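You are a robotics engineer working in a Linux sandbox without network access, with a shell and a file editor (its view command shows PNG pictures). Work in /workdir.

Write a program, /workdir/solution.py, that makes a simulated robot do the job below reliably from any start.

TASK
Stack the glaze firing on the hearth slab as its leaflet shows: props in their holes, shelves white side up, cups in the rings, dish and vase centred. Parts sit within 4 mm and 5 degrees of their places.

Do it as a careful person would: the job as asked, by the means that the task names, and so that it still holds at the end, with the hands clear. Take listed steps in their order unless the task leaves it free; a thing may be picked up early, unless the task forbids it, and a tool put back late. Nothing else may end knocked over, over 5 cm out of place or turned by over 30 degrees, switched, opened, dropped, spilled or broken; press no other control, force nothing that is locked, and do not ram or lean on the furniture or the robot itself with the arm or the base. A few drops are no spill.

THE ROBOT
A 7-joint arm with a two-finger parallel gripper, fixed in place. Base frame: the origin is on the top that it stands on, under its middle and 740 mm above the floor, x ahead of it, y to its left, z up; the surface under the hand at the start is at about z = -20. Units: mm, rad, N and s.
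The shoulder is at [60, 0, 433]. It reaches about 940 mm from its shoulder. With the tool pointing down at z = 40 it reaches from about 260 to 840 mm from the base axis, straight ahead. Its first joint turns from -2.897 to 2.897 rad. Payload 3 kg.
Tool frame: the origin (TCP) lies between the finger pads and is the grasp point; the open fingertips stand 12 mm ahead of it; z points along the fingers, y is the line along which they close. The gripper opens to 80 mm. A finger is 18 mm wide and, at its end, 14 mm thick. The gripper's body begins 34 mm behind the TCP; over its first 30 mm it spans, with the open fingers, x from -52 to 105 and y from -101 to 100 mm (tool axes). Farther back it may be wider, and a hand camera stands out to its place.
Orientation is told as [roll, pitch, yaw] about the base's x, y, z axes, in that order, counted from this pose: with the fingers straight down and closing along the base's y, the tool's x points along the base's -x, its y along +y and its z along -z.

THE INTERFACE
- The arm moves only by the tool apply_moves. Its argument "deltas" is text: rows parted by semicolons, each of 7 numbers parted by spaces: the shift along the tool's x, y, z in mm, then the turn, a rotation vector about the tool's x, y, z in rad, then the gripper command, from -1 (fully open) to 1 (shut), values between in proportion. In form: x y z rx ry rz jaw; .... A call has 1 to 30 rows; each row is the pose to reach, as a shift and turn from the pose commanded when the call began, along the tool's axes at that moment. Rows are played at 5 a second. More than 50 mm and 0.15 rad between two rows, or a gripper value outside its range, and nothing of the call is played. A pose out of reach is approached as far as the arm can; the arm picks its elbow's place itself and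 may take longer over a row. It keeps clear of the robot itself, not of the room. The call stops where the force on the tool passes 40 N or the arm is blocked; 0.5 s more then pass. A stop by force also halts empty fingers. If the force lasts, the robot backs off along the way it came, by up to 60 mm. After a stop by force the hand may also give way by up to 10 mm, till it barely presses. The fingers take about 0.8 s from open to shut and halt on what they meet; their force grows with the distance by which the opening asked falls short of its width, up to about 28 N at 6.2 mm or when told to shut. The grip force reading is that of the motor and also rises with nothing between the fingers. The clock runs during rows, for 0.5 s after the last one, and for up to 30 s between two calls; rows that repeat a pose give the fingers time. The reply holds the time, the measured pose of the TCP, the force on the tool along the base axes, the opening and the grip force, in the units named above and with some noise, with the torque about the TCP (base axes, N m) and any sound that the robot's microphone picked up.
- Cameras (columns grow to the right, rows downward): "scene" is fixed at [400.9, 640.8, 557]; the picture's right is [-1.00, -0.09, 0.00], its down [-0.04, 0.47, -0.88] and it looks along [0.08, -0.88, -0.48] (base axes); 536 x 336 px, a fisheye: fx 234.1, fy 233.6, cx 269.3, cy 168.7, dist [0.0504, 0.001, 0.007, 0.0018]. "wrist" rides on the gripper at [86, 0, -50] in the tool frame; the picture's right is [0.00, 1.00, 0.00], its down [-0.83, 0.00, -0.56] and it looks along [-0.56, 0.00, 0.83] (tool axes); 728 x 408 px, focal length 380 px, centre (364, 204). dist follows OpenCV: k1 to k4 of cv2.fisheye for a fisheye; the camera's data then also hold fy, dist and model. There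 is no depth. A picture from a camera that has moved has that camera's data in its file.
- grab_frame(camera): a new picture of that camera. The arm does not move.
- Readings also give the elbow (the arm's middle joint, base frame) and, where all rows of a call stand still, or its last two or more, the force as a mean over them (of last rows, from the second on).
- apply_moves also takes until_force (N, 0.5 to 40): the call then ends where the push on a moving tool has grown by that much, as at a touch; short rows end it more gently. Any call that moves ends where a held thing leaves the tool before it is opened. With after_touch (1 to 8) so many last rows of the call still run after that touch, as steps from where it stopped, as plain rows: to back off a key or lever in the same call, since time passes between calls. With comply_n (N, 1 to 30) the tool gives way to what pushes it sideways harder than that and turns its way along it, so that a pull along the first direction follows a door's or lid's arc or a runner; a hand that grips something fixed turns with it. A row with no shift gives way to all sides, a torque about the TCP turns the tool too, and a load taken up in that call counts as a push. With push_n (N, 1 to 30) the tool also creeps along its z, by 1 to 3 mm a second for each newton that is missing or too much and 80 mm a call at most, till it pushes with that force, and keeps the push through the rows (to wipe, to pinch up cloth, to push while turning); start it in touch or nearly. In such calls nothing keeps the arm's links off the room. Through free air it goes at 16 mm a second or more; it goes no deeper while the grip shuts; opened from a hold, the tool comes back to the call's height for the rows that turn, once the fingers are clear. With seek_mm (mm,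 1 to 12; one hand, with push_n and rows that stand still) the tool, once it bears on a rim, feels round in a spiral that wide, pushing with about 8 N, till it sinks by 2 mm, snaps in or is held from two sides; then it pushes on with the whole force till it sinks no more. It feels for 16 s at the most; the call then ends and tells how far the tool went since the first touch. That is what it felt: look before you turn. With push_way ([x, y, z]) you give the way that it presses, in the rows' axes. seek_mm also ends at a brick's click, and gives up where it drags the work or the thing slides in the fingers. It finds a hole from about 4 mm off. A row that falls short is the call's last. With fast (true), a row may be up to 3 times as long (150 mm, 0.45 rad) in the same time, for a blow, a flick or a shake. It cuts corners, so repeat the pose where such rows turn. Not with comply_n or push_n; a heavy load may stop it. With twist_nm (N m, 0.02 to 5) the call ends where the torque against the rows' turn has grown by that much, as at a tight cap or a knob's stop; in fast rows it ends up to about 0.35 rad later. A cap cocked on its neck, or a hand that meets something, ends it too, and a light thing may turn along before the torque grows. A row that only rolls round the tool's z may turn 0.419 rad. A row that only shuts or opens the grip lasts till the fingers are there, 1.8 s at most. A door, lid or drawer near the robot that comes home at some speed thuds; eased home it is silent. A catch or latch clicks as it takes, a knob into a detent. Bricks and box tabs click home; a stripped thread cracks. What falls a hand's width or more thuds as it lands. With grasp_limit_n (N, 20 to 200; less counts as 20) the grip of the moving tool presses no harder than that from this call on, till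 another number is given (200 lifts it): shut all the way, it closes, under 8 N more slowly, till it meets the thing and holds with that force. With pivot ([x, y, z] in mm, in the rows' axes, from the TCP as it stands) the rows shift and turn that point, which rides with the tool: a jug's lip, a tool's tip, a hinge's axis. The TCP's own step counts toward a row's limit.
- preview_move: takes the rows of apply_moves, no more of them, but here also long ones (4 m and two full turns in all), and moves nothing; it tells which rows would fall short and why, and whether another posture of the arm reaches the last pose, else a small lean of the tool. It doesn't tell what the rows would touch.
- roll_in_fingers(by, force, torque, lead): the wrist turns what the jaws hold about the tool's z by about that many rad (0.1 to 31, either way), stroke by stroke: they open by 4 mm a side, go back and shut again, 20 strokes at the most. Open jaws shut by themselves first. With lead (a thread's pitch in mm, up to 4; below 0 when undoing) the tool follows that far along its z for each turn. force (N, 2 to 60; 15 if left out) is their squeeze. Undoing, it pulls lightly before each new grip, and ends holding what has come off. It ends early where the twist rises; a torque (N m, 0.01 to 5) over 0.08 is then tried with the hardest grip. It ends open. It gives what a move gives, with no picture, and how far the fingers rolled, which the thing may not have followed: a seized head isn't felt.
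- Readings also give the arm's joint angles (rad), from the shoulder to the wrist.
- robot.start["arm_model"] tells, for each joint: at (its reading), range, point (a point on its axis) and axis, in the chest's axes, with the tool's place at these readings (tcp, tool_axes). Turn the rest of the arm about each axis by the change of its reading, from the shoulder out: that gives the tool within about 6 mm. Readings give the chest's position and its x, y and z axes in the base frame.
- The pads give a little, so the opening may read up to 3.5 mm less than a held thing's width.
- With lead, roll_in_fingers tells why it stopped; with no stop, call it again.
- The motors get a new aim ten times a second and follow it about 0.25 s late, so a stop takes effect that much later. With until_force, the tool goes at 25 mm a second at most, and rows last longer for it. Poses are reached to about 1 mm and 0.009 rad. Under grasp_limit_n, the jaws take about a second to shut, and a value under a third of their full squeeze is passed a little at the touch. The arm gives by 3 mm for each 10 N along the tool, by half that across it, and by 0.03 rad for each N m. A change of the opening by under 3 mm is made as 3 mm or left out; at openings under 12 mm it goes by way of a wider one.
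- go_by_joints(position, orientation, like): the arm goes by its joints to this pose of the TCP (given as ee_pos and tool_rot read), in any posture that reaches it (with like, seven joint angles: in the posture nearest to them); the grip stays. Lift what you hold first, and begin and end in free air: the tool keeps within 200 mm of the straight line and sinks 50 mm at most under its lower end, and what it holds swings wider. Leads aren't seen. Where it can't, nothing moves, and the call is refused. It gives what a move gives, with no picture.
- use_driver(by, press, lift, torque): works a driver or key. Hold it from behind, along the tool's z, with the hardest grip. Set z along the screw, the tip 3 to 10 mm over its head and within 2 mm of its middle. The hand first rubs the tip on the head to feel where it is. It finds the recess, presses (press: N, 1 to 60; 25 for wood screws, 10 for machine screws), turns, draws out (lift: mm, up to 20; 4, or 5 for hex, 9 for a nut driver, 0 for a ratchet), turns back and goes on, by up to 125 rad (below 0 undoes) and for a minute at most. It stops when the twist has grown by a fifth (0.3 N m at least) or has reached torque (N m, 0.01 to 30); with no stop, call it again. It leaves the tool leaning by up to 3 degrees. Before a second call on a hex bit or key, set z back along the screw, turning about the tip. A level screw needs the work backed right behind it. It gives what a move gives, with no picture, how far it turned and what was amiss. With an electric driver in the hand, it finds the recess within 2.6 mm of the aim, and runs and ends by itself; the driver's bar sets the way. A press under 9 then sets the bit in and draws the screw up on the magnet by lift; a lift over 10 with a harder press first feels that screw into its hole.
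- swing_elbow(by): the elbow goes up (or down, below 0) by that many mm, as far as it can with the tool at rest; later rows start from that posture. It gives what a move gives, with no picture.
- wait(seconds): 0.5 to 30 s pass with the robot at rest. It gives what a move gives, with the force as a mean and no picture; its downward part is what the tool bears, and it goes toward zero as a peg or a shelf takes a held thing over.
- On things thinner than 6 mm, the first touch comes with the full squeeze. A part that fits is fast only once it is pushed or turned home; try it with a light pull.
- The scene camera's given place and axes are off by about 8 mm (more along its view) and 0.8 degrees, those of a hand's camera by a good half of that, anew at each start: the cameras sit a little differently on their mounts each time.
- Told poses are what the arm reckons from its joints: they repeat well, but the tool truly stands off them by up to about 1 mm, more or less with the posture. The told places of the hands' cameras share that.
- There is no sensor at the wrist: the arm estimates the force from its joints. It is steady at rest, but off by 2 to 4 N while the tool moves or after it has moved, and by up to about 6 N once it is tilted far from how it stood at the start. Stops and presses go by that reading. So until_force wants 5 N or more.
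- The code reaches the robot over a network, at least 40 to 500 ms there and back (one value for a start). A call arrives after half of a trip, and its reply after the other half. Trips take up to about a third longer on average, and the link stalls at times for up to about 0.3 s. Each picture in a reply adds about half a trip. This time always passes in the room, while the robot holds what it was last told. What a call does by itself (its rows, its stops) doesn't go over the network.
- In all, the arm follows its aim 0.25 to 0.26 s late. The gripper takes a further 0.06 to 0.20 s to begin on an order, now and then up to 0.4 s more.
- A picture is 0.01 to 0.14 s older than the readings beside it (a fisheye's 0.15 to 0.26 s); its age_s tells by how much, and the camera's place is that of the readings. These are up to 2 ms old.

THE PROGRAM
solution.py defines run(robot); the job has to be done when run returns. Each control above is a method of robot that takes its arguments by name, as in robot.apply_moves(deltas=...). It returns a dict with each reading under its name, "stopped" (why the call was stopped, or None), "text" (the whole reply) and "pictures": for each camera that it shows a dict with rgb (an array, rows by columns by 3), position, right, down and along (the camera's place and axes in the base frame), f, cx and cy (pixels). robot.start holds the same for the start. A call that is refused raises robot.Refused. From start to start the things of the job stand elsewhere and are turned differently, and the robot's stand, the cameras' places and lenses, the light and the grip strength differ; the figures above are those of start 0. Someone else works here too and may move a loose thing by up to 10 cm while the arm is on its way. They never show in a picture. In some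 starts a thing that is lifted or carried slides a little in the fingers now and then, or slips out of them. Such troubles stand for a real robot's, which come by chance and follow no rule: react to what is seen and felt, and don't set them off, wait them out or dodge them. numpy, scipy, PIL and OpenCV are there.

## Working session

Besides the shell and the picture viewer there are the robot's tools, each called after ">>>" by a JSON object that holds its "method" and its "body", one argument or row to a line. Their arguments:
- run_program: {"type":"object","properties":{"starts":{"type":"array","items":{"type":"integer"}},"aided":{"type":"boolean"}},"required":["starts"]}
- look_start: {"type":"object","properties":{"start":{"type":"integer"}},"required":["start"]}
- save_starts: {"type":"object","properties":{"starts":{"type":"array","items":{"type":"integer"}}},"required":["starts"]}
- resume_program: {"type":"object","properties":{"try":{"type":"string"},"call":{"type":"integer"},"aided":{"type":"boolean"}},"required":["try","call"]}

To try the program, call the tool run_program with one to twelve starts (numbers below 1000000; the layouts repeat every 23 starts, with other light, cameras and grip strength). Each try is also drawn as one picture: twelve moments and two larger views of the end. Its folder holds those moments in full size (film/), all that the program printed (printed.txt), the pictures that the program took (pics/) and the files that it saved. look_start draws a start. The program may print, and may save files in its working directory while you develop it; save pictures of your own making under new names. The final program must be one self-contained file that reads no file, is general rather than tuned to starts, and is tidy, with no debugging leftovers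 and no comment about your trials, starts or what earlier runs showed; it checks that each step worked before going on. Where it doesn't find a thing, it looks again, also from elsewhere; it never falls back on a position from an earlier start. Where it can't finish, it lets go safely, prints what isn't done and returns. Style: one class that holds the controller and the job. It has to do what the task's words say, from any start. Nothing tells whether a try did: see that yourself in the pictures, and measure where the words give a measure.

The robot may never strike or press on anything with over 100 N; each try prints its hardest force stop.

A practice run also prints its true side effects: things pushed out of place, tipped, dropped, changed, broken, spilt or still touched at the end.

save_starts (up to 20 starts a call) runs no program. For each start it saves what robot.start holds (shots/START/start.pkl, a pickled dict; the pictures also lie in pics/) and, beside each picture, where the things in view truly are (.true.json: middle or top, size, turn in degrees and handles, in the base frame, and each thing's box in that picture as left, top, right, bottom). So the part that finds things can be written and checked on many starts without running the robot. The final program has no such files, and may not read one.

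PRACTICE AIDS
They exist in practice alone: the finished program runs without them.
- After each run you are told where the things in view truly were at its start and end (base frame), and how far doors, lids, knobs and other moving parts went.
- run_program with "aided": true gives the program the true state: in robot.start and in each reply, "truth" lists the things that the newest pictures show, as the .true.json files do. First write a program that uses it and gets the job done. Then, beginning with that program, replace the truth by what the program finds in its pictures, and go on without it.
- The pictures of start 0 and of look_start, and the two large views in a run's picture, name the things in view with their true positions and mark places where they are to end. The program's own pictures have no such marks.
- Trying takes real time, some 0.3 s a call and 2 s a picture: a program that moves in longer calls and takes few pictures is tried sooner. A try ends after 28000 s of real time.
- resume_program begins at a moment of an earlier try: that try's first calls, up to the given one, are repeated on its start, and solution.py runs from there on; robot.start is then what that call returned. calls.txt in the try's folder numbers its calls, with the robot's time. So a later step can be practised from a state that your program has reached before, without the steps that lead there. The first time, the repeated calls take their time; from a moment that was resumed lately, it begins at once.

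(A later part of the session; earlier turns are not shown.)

```bash
cd /workdir; cat src/p2b_find*
```

```text
# ---------------------------------------------------------------- finding the parts

# Mixtures for the parts' shades, less the slab's: a weight, then three means and three spreads.
SHADES = {
    "vase": [(0.8, 0.04, -0.13, -0.3, 0.08, 0.025, 0.25), (0.2, 0.23, -0.08, -0.75, 0.1, 0.05, 0.4)],
    "dish": [(0.5, -0.05, 0.14, -0.8, 0.06, 0.025, 0.3), (0.5, 0.0, 0.08, -0.45, 0.1, 0.035, 0.3)],
    "cup": [(0.35, -0.58, -0.03, -1.2, 0.08, 0.02, 0.3), (0.25, -0.43, -0.04, -0.2, 0.07, 0.015, 0.25),
            (0.4, -0.2, -0.04, -0.5, 0.16, 0.025, 0.35)],
    "prop": [(0.3, -0.08, -0.04, -0.75, 0.06, 0.016, 0.3), (0.7, -0.22, -0.056, -0.33, 0.04, 0.014, 0.25)],
}
FAMILIES = {"vase": ("vase",), "dish": ("dish",), "cup": ("cup",), "prop": PROPS}
SHADE_BINS = np.array([0.035, 0.014, 0.2])


def shades(view):
    """Red over blue, green over both, and lightness, as logarithms, at half a picture's size."""
    rgb = cv2.GaussianBlur(view.rgb.astype(np.float32), (0, 0), 0.8)
    logs = np.log(cv2.resize(rgb, None, fx=0.5, fy=0.5, interpolation=cv2.INTER_AREA) + 2)
    return logs @ np.array([[1, 0, -1], [-0.5, 1, -0.5], [1 / 3, 1 / 3, 1 / 3]], np.float32).T


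def expectation(view, mount, things, grow=0.0):
    """The halved camera of a picture, and for each of its pixels the depth and index of the thing there."""
    camera = camera_of(view, mount)
    camera.f, camera.centre = camera.f / 2, (camera.centre - 0.5) / 2
    rows, columns = np.indices(np.array(view.rgb.shape[:2]) // 2)
    rays = np.dstack([columns - camera.centre[0], rows - camera.centre[1], np.full(rows.shape, camera.f)]) / camera.f
    depth, which = first_hit(camera.pos, (rays @ camera.R.T).astype(np.float32), things + fingers(view), grow)
    return camera, np.minimum(depth, 3000).astype(np.float32), which


def slab_shade(views, mount, slab):
    slab = block(slab, SLAB_CORNERS[2] - UP, SLAB_CORNERS[0], "slab")
    return np.median(np.vstack([shades(view)[expectation(view, mount, [slab])[2] == 0] for view in views]), 0)


def evidence(view, mount, things, reference):
    """For each pixel, how much more it is like a part of each family than like what lies behind (-1 to 1)."""
    camera, depth, which = expectation(view, mount, things, 2.0)
    shade = shades(view) - reference
    cells = tuple(np.clip(shade / SHADE_BINS + [32, 24, 15], 0, [63, 47, 19]).astype(int).transpose(2, 0, 1))
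    usual = np.full(which.shape, 0.3)
    for index in np.unique(which):
        region = which == index
        counts = np.zeros((64, 48, 20))
        np.add.at(counts, tuple(cell[region] for cell in cells), 1 / (region.sum() + 300) / SHADE_BINS.prod())
        about = ndimage.maximum_filter(region, 3)
        usual[about] = np.maximum(usual, ndimage.gaussian_filter(counts, 0.6)[cells])[about]
    maps = {}
    for family, mixture in SHADES.items():
        like = sum(weight * np.exp(-0.5 * norm((shade - rest[:3]) / rest[3:]) ** 2) / np.prod(rest[3:]) / 15.7
                   for weight, *rest in mixture)
        maps[family] = np.clip(np.log(like / usual + 1e-9) / 1.5 + 0.3, -1, 1).astype(np.float32)
    return Record(view=view, camera=camera, depth=depth, maps=maps)


def votes(sight, image, points):
    """An image's values where points show in it; 0 for those that are hidden."""
    local = to_local(sight.camera, points)
    pixels = local[..., :2] / np.maximum(local[..., 2:], 15) * sight.camera.f + sight.camera.centre
    shown = in_frame(sight.camera, pixels, 0) & (local[..., 2] > 15)
    return sample(image, pixels) * (shown & (local[..., 2] < sample(sight.depth, pixels) + 3))


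@functools.lru_cache(None)
def facets(kind):
    """Points on a round part's outside, their normals scaled by the area they stand for, and which are coloured."""
    half = HALF[kind] - PEG * (kind in PROPS)
    heights = np.linspace(-half, half, int(half / 5) + 2)
    radii = radius_at(kind, heights * 0.999)
    profile = np.vstack([(0, -half), np.c_[radii, heights], (radii[-1] * 0.6, half), (0, half)])
    middles, sides = (profile[1:] + profile[:-1]) / 2, np.diff(profile, axis=0)
    out = heading((np.arange(10) + np.arange(len(middles))[:, None] * 0.38) * 36 * DEG)
    points = (middles[:, None, :1] * out + middles[:, None, 1:] * UP).reshape(-1, 3)
    normals = (sides[:, None, 1:] * out - sides[:, None, :1] * UP) * middles[:, None, :1] * np.pi / 5
    return points, normals.reshape(-1, 3), (points[:, 2] > BARE_FOOT - half) | (kind in PROPS)


def backing(kind, pos, axes, sights, solids):
    """For many poses of a part, the evidence within its silhouettes (mm2), less a price for sinking into things."""
    x = unit(np.cross([0.01, 0.02, 1.0], axes))
    R = np.stack([x, np.cross(axes, x), axes], 1)
    points, normals, coloured = facets(kind)
    points, normals, total = points @ R + pos[:, None], normals @ R, 0
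    for sight in sights:
        area = np.maximum(normals @ unit(sight.camera.pos - pos)[..., None], 0)[..., 0]
        vote = votes(sight, sight.maps["prop" if kind in PROPS else kind], points)
        total = total + (vote * area) @ np.where(coloured, 1, 0.1)
    sunk = np.min([distance(solid, points[:, ::3]).min(1) for solid in solids], 0)
    return total - 60 * len(sights) * np.maximum(-1 - sunk, 0)


def search_poses(kind, seed, sights, solids):
    """The best backed poses about a point: one that stands upright, and free ones that differ in their axes."""
    ticks = np.arange(-21, 22, 3.0)
    pos = seed + np.stack(np.broadcast_arrays(ticks, ticks[:, None], 0), -1).reshape(-1, 3)
    pos[:, 2] = ground(pos, solids) + HALF[kind]
    scores = backing(kind, pos, np.tile(UP, (len(pos), 1)), sights, solids)
    standing = body(kind, pos[scores.argmax()], np.eye(3), score=1.15 * scores.max())

    random, around = np.random.default_rng(0), heading(np.arange(12) * 30 * DEG)
    axes = np.vstack([UP, -UP, unit(around[::2] + UP), around[:6 if kind in PROPS else 12]])
    pos = np.tile(seed, (len(axes), 1))
    for spread, draws, kept in ((10, 30, 20), (7, 16, 20), (5, 16, 8), (4, 24, 6), (3, 24, 4), (2, 24, 4), (1.2, 24, 4)):
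        noise = random.normal(0, spread, (len(pos), draws, 7)) * np.linspace(0, 1, draws)[:, None] ** 0.5
        pos = (pos[:, None] + 0.7 * noise[..., :3] + noise[..., 6:] * axes[:, None] * HALF[kind] / 25).reshape(-1, 3)
        axes = unit(axes[:, None] + noise[..., 3:6] * min(1 / 35, 0.15 / spread)).reshape(-1, 3)
        scores = backing(kind, pos, axes, sights, solids)
        leaders = scores.reshape(-1, draws).argmax(1) + np.arange(0, len(pos), draws)
        leaders = leaders[np.argsort(-scores[leaders])]
        alike = axes[leaders] @ axes[leaders].T
        alike = np.abs(alike) if kind in PROPS else alike
        leaders = leaders[~np.tril(alike > (0.95 if spread < 6 else 2), -1).any(1)][:kept]
        pos, axes, scores = pos[leaders], axes[leaders], scores[leaders]
    return [standing] + [body(kind, p, frame_along(axis), score=score) for p, axis, score in zip(pos, axes, scores)]


def ground(points, solids):
    """The height of the highest level top under each point."""
    height = np.full(points.shape[:-1], TABLE_Z)
    for solid in solids:
        if solid.kind in ("block", "shelf") and solid.R[2, 2] > 0.99:
            top = solid.pos[2] + (SHELF_HALF if solid.kind == "shelf" else solid.half[2])
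            under = (distance(solid, points * [1, 1, 0] + (top - 1) * UP) < 0) & (top < points[..., 2] + 15)
            height = np.where(under, np.maximum(height, top), height)
    return height


def upright(part, solids):
    """A part that nearly stands upright on one of the solids, set exactly so; else the part as it is."""
    axis = part.R[:, 2] * (np.sign(part.R[2, 2]) if part.kind in PROPS else 1)
    above = part.pos[2] - ground(part.pos, solids) - HALF[part.kind]
    for sunk in (0, PEG)[:1 + (part.kind in PROPS)]:
        if tilt_of(axis) < 5 * DEG and abs(above + sunk) < (2 if part.kind in PROPS else 4):
            return body(part.kind, part.pos - (above + sunk) * UP, np.eye(3))
    return part


def pin_down(rough, views, mount, others):
    """Fits a round part to its edges from a rough pose, free to shift and to tilt."""
    result = Record(thing=rough)
    for reaches in ((6, 4, 3), (3, 2, 1.5)):
        result = fit(result.thing, views, mount, others, (5, 5, 5, 0.12, 0.12, 0.001), reaches, result.thing.R)
        if result.share < 0.3:
            break
    return result


def variants(part, kinds):
    """Poses that a middling fit may have been mistaken for: a prop of the other length, and shaken ones."""
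    for kind, end in itertools.product(set(kinds) - {part.kind}, (1, -1)):
        yield body(kind, part.pos + end * (HALF[kind] - HALF[part.kind]) * part.R[:, 2], part.R)
    for shake in np.random.default_rng(0).normal(0, 3, (4, 6)):
        yield body(part.kind, part.pos + shake[:3], turn(shake[3:] / 25) @ part.R)


def best_fit(guesses, views, mount, others, *kinds):
    """The best fit from rough poses and then from its variants; it stops at one that meets nearly all its edges."""
    def improve(result, poses):
        for rough in poses:
            if result.share < 0.8:
                result = max(result, pin_down(rough, views, mount, others), key=lambda entry: entry.share)
        return result

    result = improve(Record(share=-1, count=0), guesses)
    return improve(result, variants(result.thing, kinds)) if result.share > 0.35 else result


def measured(result, solids):
    """The part of a fit, marked as sure where several pictures agree on it well."""
    part = result.thing if result.thing.kind == "shelf" else upright(result.thing, solids)
    return body(part.kind, part.pos, part.R, share=result.share,
                sure=len(result.edges) > 1 and result.count > 120 and result.share > 0.7)


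def doubted(part):
    return body(part.kind, part.pos, part.R, sure=False)


def close_to(thing, views):
    return [view for view in views if norm(to_world(view.tool, CAMERA_AT) - thing.pos) < 480]


def search_places(board, things):
    """A grid of the points at which a loose part may be."""
    xs, ys = np.arange(-470, 520, 7.0), np.arange(-250, 180, 7.0)
    plan = to_world(board, np.stack(np.broadcast_arrays(xs, ys[:, None], 200.0), -1))
    floor = plan * [1, 1, 0] + ground(plan, things)[..., None] * UP
    return (floor[:, :, None] + np.arange(12, 64, 10)[:, None] * UP).reshape(len(ys), -1, 3)


def find_parts(views, mount, scenery, reference, places, wanted):
    """Looks about the given points for so many parts of each kind, and gives those that it finds."""
    sights = [evidence(view, mount, scenery, reference) for view in views]
    found = []
    for family, kinds in FAMILIES.items():
        open_places, failures = np.ones(places.shape[:2], bool), 0
        while failures < 4 and any(sum(part.kind == kind and part.share > 0.75 for part in found) < wanted.get(kind, 0)
                                   for kind in kinds):
            blur = 3 if family == "prop" else 5
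            tally = open_places * sum(votes(sight, cv2.GaussianBlur(sight.maps[family], (0, 0), blur), places)
                                      for sight in sights)
            if tally.max() < 0.3:
                break
            peak = places.reshape(-1, 3)[tally.argmax()]
            weights = np.maximum(tally - 0.6 * tally.max(), 0) * (norm(places - peak) < 32)
            seed = np.tensordot(weights, places) / weights.sum()
            open_places &= norm(places - peak) > 18
            near = [sight for sight in sights if in_frame(sight.camera, project(sight.camera, seed), -20)]
            solids = [thing for thing in scenery + found if distance(thing, seed) < 90]
            guesses = sorted((pose for kind in kinds for pose in search_poses(kind, seed, near, solids)),
                             key=lambda pose: -pose.score)
            guesses = [pose for pose in guesses[:5] if pose.score > max(0.5 * guesses[0].score, 400)]
            result = best_fit(guesses, [sight.view for sight in near], mount, scenery + found, *kinds)
            if result.share < 0.55 or result.count < 60 or any(distance(part, result.thing.pos) < 5 for part in found):
                failures += 1
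                continue
            part = measured(result, solids)
            found.append(part)
            for sight in near:
                covered = expectation(sight.view, mount, [part], 2.0)[2] == 0
                for image in sight.maps.values():
                    image[covered] = np.minimum(image[covered], 0) * 0.3
    found.sort(key=lambda part: -part.share)
    return [part for kind, count in wanted.items() for part in [p for p in found if p.kind == kind][:count]]


def racked_shelves(board):
    return [carried(board, body("shelf", [RACK_X, y, 71.3], rot(0, RACK_TILT) @ rot(2, -90 * DEG))) for y in RACK_YS]


def fit_shelf(guesses, views, mount, others):
    fits = [fit(guess, views, mount, others, (4, 4, 4, 0.03, 0.03, 0.03), reaches, guess.R)
            for guess in guesses for reaches in ((3, 2, 1.5), (7, 4, 2.5, 1.5))]
    return max(fits, key=lambda result: result.share)


def whiteness(shelf, views, mount, others, reference):
    """How much whiter a shelf's top face looks than the slab, and its other face browner; 0 if neither shows."""
    votes_cast = [0.0]
    for view, side in itertools.product(views, (1, -1)):
        camera = camera_of(view, mount)
        points = to_world(shelf, np.vstack([circle(side * SHELF_HALF * UP, r, 12)[0] for r in (25, 50)]))
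        seen = in_sight(view, camera, points, others)
        if side * unit(to_local(shelf, camera.pos))[2] > 0.2 and seen.sum() > 5:
            warmth = np.median(sample(shades(view), project(camera, points[None, seen]) / 2)[..., 0]) - reference[0]
            votes_cast.append(side * (0.08 - warmth))
    return np.mean(votes_cast)


def find_shelves(views, mount, scenery, reference, board, wanted):
    """Looks for shelves in the racks, either way round and anywhere along them."""
    found, racked = [], racked_shelves(board)
    for shelf in racked:
        if len(found) == wanted or any(t.kind == "shelf" and norm(t.pos - shelf.pos) < 40 for t in scenery):
            continue
        others = scenery + [other for other in racked if other is not shelf and wanted > 1]
        if whiteness(shelf, views, mount, others, reference) < 0:
            shelf = body("shelf", shelf.pos, shelf.R @ rot(0, np.pi))
        turns = [body("shelf", shelf.pos, shelf.R @ rot(2, angle)) for angle in (0, np.pi / 3)]
        for shifts in ([0], [10, -10, 20, -20, 30, -30, 40, -40]):
            result = fit_shelf([shifted(pose, shift * board.R[:, 0]) for pose in turns for shift in shifts],
                               views, mount, others)
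            if result.share > 0.65 and result.count > 100:
                found.append(measured(result, []))
                break
    return found


def fit_held(load, view, mount, others):
    """A held part's fit. It lies between the pads, so it can only have slid along them and turned on them."""
    def attempt(x, z, angle, shift_slack, turn_slack):
        held = relative(view.tool, load)
        start = carried(view.tool, body(load.kind, rot(1, angle) @ held.pos + [x, 0, z], rot(1, angle) @ held.R))
        slack = (shift_slack, 0.3, shift_slack, 0.003, turn_slack, 0.003)
        return fit(start, [view], mount, others, slack, (3, 2, 1.2), view.tool.R)

    result, free = attempt(0, 0, 0, 0.3, 0.003), attempt(0, 0, 0, 3, 0.003)
    if free.share > max(result.share - 0.03, 0.7) and norm(free.thing.pos - load.pos) > 3:
        result = free
    if result.share < 0.55 and result.count >= 15:
        shifts = [(x, z) for x in (0, 5, -5, 10, -10) for z in (0, 5, -5, 10)]
        fits = [(attempt(x, z, angle, 3, 0.06), abs(angle)) for x, z in shifts for angle in (0, 0.15, -0.15)]
        best = max(fits, key=lambda entry: entry[0].share - 0.5 * entry[1] - 0.005 * norm(entry[0].thing.pos - load.pos))[0]
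        if best.share > 0.8 and best.count >= 15:
            result = best
    return result


def pose_error(thing, goal):
    """How far a thing is from a pose, and the angle by which it is turned in a way that shows."""
    if thing.kind in ("shelf", "slab"):
        angle = min(norm(turn_of(thing.R @ rot(2, k * 120 * DEG) @ goal.R.T)) for k in range(3))
    else:
        along = thing.R[:, 2] @ goal.R[:, 2]
        angle = np.arccos(np.clip(abs(along) if thing.kind in PROPS else along, -1, 1))
    return norm(thing.pos - goal.pos), angle


def in_place(part, goal):
    if part.kind != goal.kind:
        return False
    shift, angle = pose_error(part, goal)
    return part.sure and shift < 3 and angle < (1.7 if part.kind == "shelf" else 4) * DEG
```

```bash
cd /workdir; cat src/p3_plan*
```

```text
# ---------------------------------------------------------------- grasps and ways

GRIP_DEPTHS = {"tall": (14, 22, 32), "short": (13, 20), "cup": (5, 10, 16), "dish": (6, 10), "vase": (7, 50)}
SLACK, STAND_OFF = 13.0, 70.0


def gripping(point, along, closing, short_by=0.0):
    return body("tool", point - short_by * along, np.column_stack([np.cross(closing, along), closing, along]))


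@functools.lru_cache(None)
def grips(kind):
    """The ways to hold a part, best first: the tool in the part's axes, the width held and a cost."""
    found = []
    if kind == "shelf":
        corners = SHELF_FLAT / 0.866 * heading(np.arange(30, 360, 60) * DEG)
        for angle, side in itertools.product(np.radians([128, 135, 143, 150, 158, 165, 172, 180]), (1, -1)):
            edge = SHELF_FLAT / np.cos((angle + 30 * DEG) % (60 * DEG) - 30 * DEG)
            tool = gripping((edge - 22) * heading(angle), -heading(angle), side * UP)
            rays = to_local(tool, corners) - CAMERA_AT
            corner_shows = (unit(rays[np.argmin(norm(rays))]) @ CAMERA_AXES[:, 2]) > np.cos(21 * DEG)
            found.append(Record(tool=tool, width=2 * SHELF_HALF, cost=2 * abs(angle - 160 * DEG) + 1.5 * ~corner_shows))
        return sorted(found, key=lambda grip: grip.cost)
    part = body(kind, np.zeros(3), np.eye(3))
    pad = np.array([(x, 0, z) for x in np.linspace(-9, 9, 7) for z in np.linspace(-9, 12, 15)])
    for depth, lean, short_by, side in itertools.product(
            GRIP_DEPTHS[kind], np.radians(np.arange(0, 141, 10)), (0, 4, 7), (1, -1)):
        along = -np.array([np.sin(lean), 0, np.cos(lean)])
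        tool = gripping((HALF[kind] - depth) * UP, along, np.array([0.0, side, 0]), short_by)
        x, _, z = to_world(tool, pad).T
        width = 2 * np.sqrt(np.max((radius_at(kind, z) ** 2 - x ** 2) * (z < HALF[kind])))
        ways = backed(tool, np.linspace(0, 40, 6)[:, None])
        if gap(ways.pos, ways.R, hand_balls(width + SLACK), [part]).min() > 3:
            spare = depth - short_by * np.cos(lean) - PEG * (kind in PROPS)
            cost = 0.8 * lean + 0.02 * short_by ** 2 * np.sin(lean) + 0.12 * max(8 - spare, 0) + 0.01 * short_by
            if spare > -1:
                found.append(Record(tool=tool, width=width, cost=cost))
    return sorted(found, key=lambda grip: grip.cost)


def turned_copies(thing, both_ends=False):
    """The poses in which a part looks the same."""
    turns = rot(2, np.arange(0, 360, 120 if thing.kind == "shelf" else 10) * DEG)
    if both_ends and thing.kind in PROPS:
        turns = np.concatenate([turns, rot(0, np.pi) @ turns])
    return body(thing.kind, np.tile(thing.pos, (len(turns), 1)), thing.R @ turns)


def tools_on(copies, grip):
    return body("tool", copies.pos + copies.R @ grip.tool.pos, copies.R @ grip.tool.R)


def tipped_shelves(goal, grip, tip):
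    """A shelf's poses with its far hole on the peg and the held side raised, as the wide hand may need."""
    poses = []
    for R in turned_copies(goal).R:
        near = unit(R @ grip.tool.pos)
        pivot = min(to_world(goal, HOLES - SHELF_HALF * UP), key=lambda hole: hole @ near) - 13.5 * near
        tipping = turn(np.cross(near, UP) * tip)
        poses.append((pivot + tipping @ (goal.pos - pivot), tipping @ R))
    return body("shelf", *zip(*poses))


def way_out(part, obstacles):
    """The shift that lifts a part off its place, as nearly straight up as its neighbours allow."""
    if part.kind == "shelf":
        normal = part.R[:, 2]
        return 70 * unit(UP - normal * normal[2]) if abs(normal[2]) < 0.7 else 45 * UP
    ways = np.vstack([UP] + [unit(UP + k * heading(np.arange(12) * 30 * DEG)) for k in (0.4, 1.0)])
    steps = np.array([10, 25, 40, 55])[:, None, None]
    gaps = gap(steps * ways, np.eye(3), np.pad(skin(part), ((0, 0), (0, 1))), obstacles)
    return 55 * ways[np.argmax(np.minimum(gaps / [[4], [8], [10], [10]], 1).min(0) + 1.2 * ways[:, 2])]


def crowding(tools, width, opening, lift, obstacles):
    """A cost for how near the hand comes to things as it backs off open or lifts shut; inf at a touch."""
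    back = backed(tools, np.array([0, 15, 32, 50, STAND_OFF])[:, None, None])
    up = shifted(tools, np.array([0.3, 0.65, 1])[:, None, None] * lift)
    cost = 0
    for fixed, least, ample in ((True, 2.0, 6.0), (False, 2.0, 11.0)):
        things = [thing for thing in obstacles if (thing.kind == "block") == fixed]
        room = np.minimum(gap(back.pos, tools.R, hand_balls(opening), things).min(0),
                          gap(up.pos, tools.R, hand_balls(width), things).min(0))
        cost = cost + np.where(room < least, np.inf, 3 * (np.maximum(ample - room, 0) / (ample - least)) ** 2)
    return cost


def strain(q):
    """A cost for postures near a joint's end, at full stretch or with the elbow far aside."""
    room = np.minimum(q - JOINT_LOW, JOINT_HIGH - q)
    return ((np.maximum(0.3 - room, 0) ** 2).sum(-1) * 12 + 8 * np.maximum(0.95 - q[..., 3], 0) ** 2
            + 0.5 * q[..., 2] ** 2 + 3 * np.maximum(0.3 - q[..., 1], 0) * np.abs(q[..., 2]))


def ranked_postures(tool, near, obstacles):
    """The postures for a pose that keep the arm clear, and their costs, best first."""
    q = postures(tool)
    q = q[q[:, 3] > STRETCHED]
    if not len(q):
        return q, np.zeros(0)
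    room = arm_gap(q, obstacles)
    cost = strain(q) + 0.2 * norm(q - near) + 2 * (np.maximum(30 - room, 0) / 24) ** 2
    order = [i for i in np.argsort(cost) if room[i] > 6]
    return q[order], cost[order]


def best_stand(copies, grip, opening, lift, near, obstacles, limit, extra=0.0):
    """The cheapest way for the hand to be at one of a part's poses, with its postures there."""
    tools = tools_on(copies, grip)
    flange = norm(tools.pos - WRIST[2] * tools.R[..., 2] - SHOULDER)
    costs = extra + 0.6 * tilt_of(-tools.R[..., 2]) ** 2 * (copies.kind != "shelf")
    chosen = np.flatnonzero((tools.R[:, 2, 2] < 0.1) & (flange < 806) & (costs < limit))
    if not len(chosen):
        return None
    tools = body("tool", tools.pos[chosen], tools.R[chosen])
    costs = costs[chosen] + crowding(tools, grip.width, opening, lift, obstacles)
    best = None
    for i in np.argsort(costs):
        if costs[i] >= limit:
            break
        tool = body("tool", tools.pos[i], tools.R[i])
        for q, cost in list(zip(*ranked_postures(tool, near, obstacles)))[:12:4]:
            if costs[i] + cost >= limit:
                break
            ends = [follow(q, backed(tool, STAND_OFF)), follow(q, shifted(tool, lift))]
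            if all(end is not None for end in ends) and arm_gap(np.array(ends), obstacles).min() > 6:
                limit = costs[i] + cost
                best = Record(tool=tool, q=q, q_back=ends[0], q_up=ends[1], lift=lift, opening=opening,
                              cost=limit, part=body(copies.kind, copies.pos[chosen[i]], copies.R[chosen[i]]))
    return best


def plan_take(part, grip, lift, near, obstacles, limit=np.inf):
    copies = turned_copies(part, both_ends=True)
    if part.kind == "shelf" and part.R[2, 2] > 0.99:
        return plan_put(part, grip, near, obstacles, limit)
    if part.kind == "shelf":
        obstacles = [thing for thing in obstacles if thing.kind != "block" or thing.name != "rack"]
    return best_stand(copies, grip, grip.width + SLACK, lift, near, obstacles, limit)


def plan_put(goal, grip, near, obstacles, limit=np.inf):
    if goal.kind != "shelf":
        return best_stand(turned_copies(goal), grip, grip.width + 10, 45 * UP, near, obstacles, limit)
    best = None
    for tip in np.radians([0, 2, 4, 6, 7.5, 9, 11]):
        opening = grip.width + 8 + 4 * SHELF_FLAT * np.sin(tip)
        best = best_stand(tipped_shelves(goal, grip, tip), grip, opening, 35 * UP, near, obstacles,
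                          best.cost if best else limit, 14 * tip) or best
    return best


def plan_move(part, goal, near, obstacles, limit=np.inf):
    """The cheapest grip with which a part can be both taken and set at a goal, or None."""
    lift, best = way_out(part, obstacles), None
    for grip in grips(part.kind):
        if grip.cost >= limit:
            break
        take = plan_take(part, grip, lift, near, obstacles, limit - grip.cost)
        put = take and plan_put(goal, grip, take.q, obstacles, limit - grip.cost - take.cost)
        if put:
            best = Record(part=part, goal=goal, grip=grip, take=take, put=put, cost=grip.cost + take.cost + put.cost)
            limit = best.cost - 0.15
    return best


def resting_places(kind, board, obstacles):
    """For each of the roomiest spots on the board, a round part's poses there: standing, then lying."""
    xs, ys = np.arange(-360, 361, 15.0), np.arange(-110, 111, 15.0)
    spots = to_world(board, np.stack(np.broadcast_arrays(xs, ys[:, None], BOARD_Z), -1).reshape(-1, 3))
    room = np.min([distance(thing, spots + 8 * UP) for thing in obstacles
                   if thing.kind != "block" or thing.name not in ("table", "board")], 0)
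    merit = np.where(room > HALF[kind] + 12, np.minimum(room, 90) - 0.2 * norm(spots - SHOULDER), -np.inf)
    yaws = np.arange(0, 360, 30) * DEG if kind in ("cup", *PROPS) else []
    places = []
    while np.isfinite(merit.max()) and len(places) < 5:
        spot = spots[merit.argmax()]
        merit[norm(spots - spot) < 80] = -np.inf
        places.append([body(kind, spot + HALF[kind] * UP, np.eye(3))] + [
            body(kind, spot + PROFILES[kind][:, 0].max() * UP, frame_along(heading(yaw))) for yaw in yaws])
    return places


def plan_detour(part, goals, board, near, obstacles, limit=18.0):
    """A move to a place on the board from which a part can go on to one of the goals, if any are given.

    A lying pot may also go on by being stood up first.
    """
    lift, best = way_out(part, obstacles), None
    places = resting_places(part.kind, board, obstacles + [part])
    takes = [(grip, plan_take(part, grip, lift, near, obstacles, 9)) for grip in grips(part.kind)]
    takes = sorted((entry for entry in takes if entry[1]), key=lambda entry: entry[0].cost + entry[1].cost)[:8]
    aims = [(goal, 0.0) for goal in goals]
    if goals and part.kind not in PROPS and part.R[2, 2] < 0.5:
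        aims += [(poses[0], 3.0) for poses in places[:2]]
    onwards = []
    for grip in grips(part.kind)[::2] if takes else []:
        cost = 8.0
        for aim, extra in aims:
            put = plan_put(aim, grip, near, obstacles, cost - extra)
            cost = put.cost + extra if put else cost
        if cost < 8:
            onwards.append((grip, grip.cost + cost))
    for poses in places if takes else []:
        for pose in poses:
            onward = np.inf if goals else 0.0
            spare = limit - takes[0][0].cost - takes[0][1].cost
            for grip, cost in onwards:
                take = plan_take(pose, grip, 55 * UP, near, obstacles, min(onward, spare) - cost)
                onward = take.cost + cost if take else onward
            for grip, take in takes:
                put = plan_put(pose, grip, take.q, obstacles, limit - onward - grip.cost - take.cost)
                if put:
                    limit = onward + grip.cost + take.cost + put.cost
                    best = Record(part=part, goal=pose, grip=grip, take=take, put=put, cost=limit)
        if best and best.cost < 9:
            break
    return best


def in_the_way(goal, parts):
    """The loose parts that a part would meet as it comes down to a goal, or that a shelf there would bury."""
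    if goal.kind == "shelf":
        return [part for part in parts if norm((part.pos - goal.pos)[:2]) < 105 and part.pos[2] > SLAB_Z]
    way = np.vstack([skin(goal), skin(goal) + 40 * UP])
    return [part for part in parts if distance(part, way).min() < 4]


def choose_move(goals, parts, fixed, board, near):
    """The next move: a part to one of the goals, by way of the board if need be, or a neighbour out of its way.

    Lying parts go first, since they leave the hand the least choice.
    """
    def without(part, things):
        return [thing for thing in things if thing is not part]

    kind, options = goals[0].kind, []
    suited = sorted((part for part in parts if part.kind == kind),
                    key=lambda part: (abs(part.R[2, 2]) > 0.95, norm(part.pos - goals[0].pos)))
    for part in suited:
        obstacles, move = fixed + without(part, parts), None
        free = [goal for goal in goals if not in_the_way(goal, without(part, parts))]
        for goal in free:
            move = plan_move(part, goal, near, obstacles, move.cost - 0.3 if move else 12) or move
        if free and kind != "shelf" and (not move or move.cost > 7):
            move = plan_detour(part, free, board, near, obstacles, move.cost - 1.5 if move else 18) or move
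        if move and move.take.cost < 2.5 and kind != "shelf":
            return move
        options += [move] if move else []
    if options:
        return min(options, key=lambda move: move.take.cost + 0.5 * move.cost)
    neighbours = sorted(((distance(part, other.pos), i) for part in suited for i, other in enumerate(parts)
                         if other is not part), key=lambda entry: entry[0])
    for part in [part for goal in goals for part in in_the_way(goal, parts)] + [parts[i] for d, i in neighbours if d < 120]:
        move = part.kind != "shelf" and plan_detour(part, [], board, near, fixed + without(part, parts))
        if move:
            return move
    return None


def route(start, goal, cover, obstacles, ceiling):
    """Postures that lead by straight joint motions to a goal, soon rising over the ceiling; or None."""
    ends = np.array([start, goal])
    end_tools = tool_at(ends)

    def rooms(q, tools):
        return np.array([gap(tools.pos, tools.R, cover, obstacles), arm_gap(q, obstacles),
                         gap(tools.pos, tools.R, cover, [ceiling])])

    def clear(a, b, ease):
        q = np.linspace(a, b, int(np.abs(a - b).max() / 0.035) + 3)
        tools = tool_at(q)
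        way = np.minimum(norm(tools.pos[:, None] - end_tools.pos), 300 * norm(q[:, None] - ends) - 3)
        wanted = (end_rooms[:, None] - 2 + np.array([0.12, 0.05, 0.3])[:, None, None] * way * ease).min(2)
        return (rooms(q, tools) > np.minimum(wanted, np.array([[28], [16], [10]]) * ease)).all()

    end_rooms = rooms(ends, end_tools)
    end_rooms -= 0.2 * np.abs(end_rooms)
    if clear(start, goal, 1.0):
        return [goal]
    random = np.random.default_rng(0)
    detours = [([0.5], [k]) for k in range(1, 9)] + [([0.08, 0.92], ks) for ks in itertools.product(range(9), repeat=2)]
    detours.sort(key=lambda detour: np.mean(detour[1]) + 0.3 * len(detour[1]))
    for stray, (shares, lifts) in itertools.product((0, 0.1, 0.2, 0.35, 0.5), detours):
        vias = start + np.outer(shares, goal - start) + random.normal(0, stray, (len(shares), 7))
        vias[:, 1] -= 0.07 * np.array(lifts)
        way = [start, *vias, goal]
        if within_limits(vias).all() and all(clear(a, b, 1 - 1.5 * stray) for a, b in zip(way, way[1:])):
            return way[1:]
    return None


def viewpoints(target, direction, reach, wide, near, cover, obstacles):
    """Postures from which the camera sees a target about as asked, best first.

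    The camera is to look along a direction from so far off, with the picture's long side
    along the direction `wide` if one is given.
    """
    random, count = np.random.default_rng(1), 2500
    spread = random.uniform(0.2, 1, (count, 1))
    ray = unit(unit(np.array(direction, float)) + random.normal(0, 0.3, (count, 3)) * spread)
    far = reach * np.exp(random.normal(0, 0.2, (count, 1)) * spread)
    side = random.normal(size=(count, 3))
    if wide is not None:
        side = 0.4 * spread * side + np.outer(random.choice([-1, 1], count), wide)
    down = unit(np.cross(ray, side))
    aside = random.normal(0, 0.12, (count, 3)) * spread * [1, 1.5, 0]
    R = np.stack([np.cross(down, ray), down, ray], -1) @ turn(aside - [0.06, 0, 0]) @ CAMERA_AXES.T
    pos = target - far * ray - R @ CAMERA_AT
    costs = (4 * norm(ray - unit(np.array(direction, float))) + 3 * np.abs(np.log(far[:, 0] / reach))
             + 2 * norm(aside) + 0.5 * (1 + R[:, 2, 2]))
    if wide is not None:
        costs += 2 * np.abs(down @ wide)
    costs[(norm(pos - WRIST[2] * R[..., 2] - SHOULDER) > 795) | (gap(pos, R, cover, obstacles) < 25)] = np.inf
    found = []
    for i in np.argsort(costs)[:np.isfinite(costs).sum()]:
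        q, cost = ranked_postures(body("tool", pos[i], R[i]), near, obstacles)
        if len(q):
            found.append((costs[i] + 0.6 * cost[0] + 0.15 * norm(q[0] - near), q[0]))
        if len(found) >= 25:
            break
    return [q for _, q in sorted(found, key=lambda entry: entry[0])]
```

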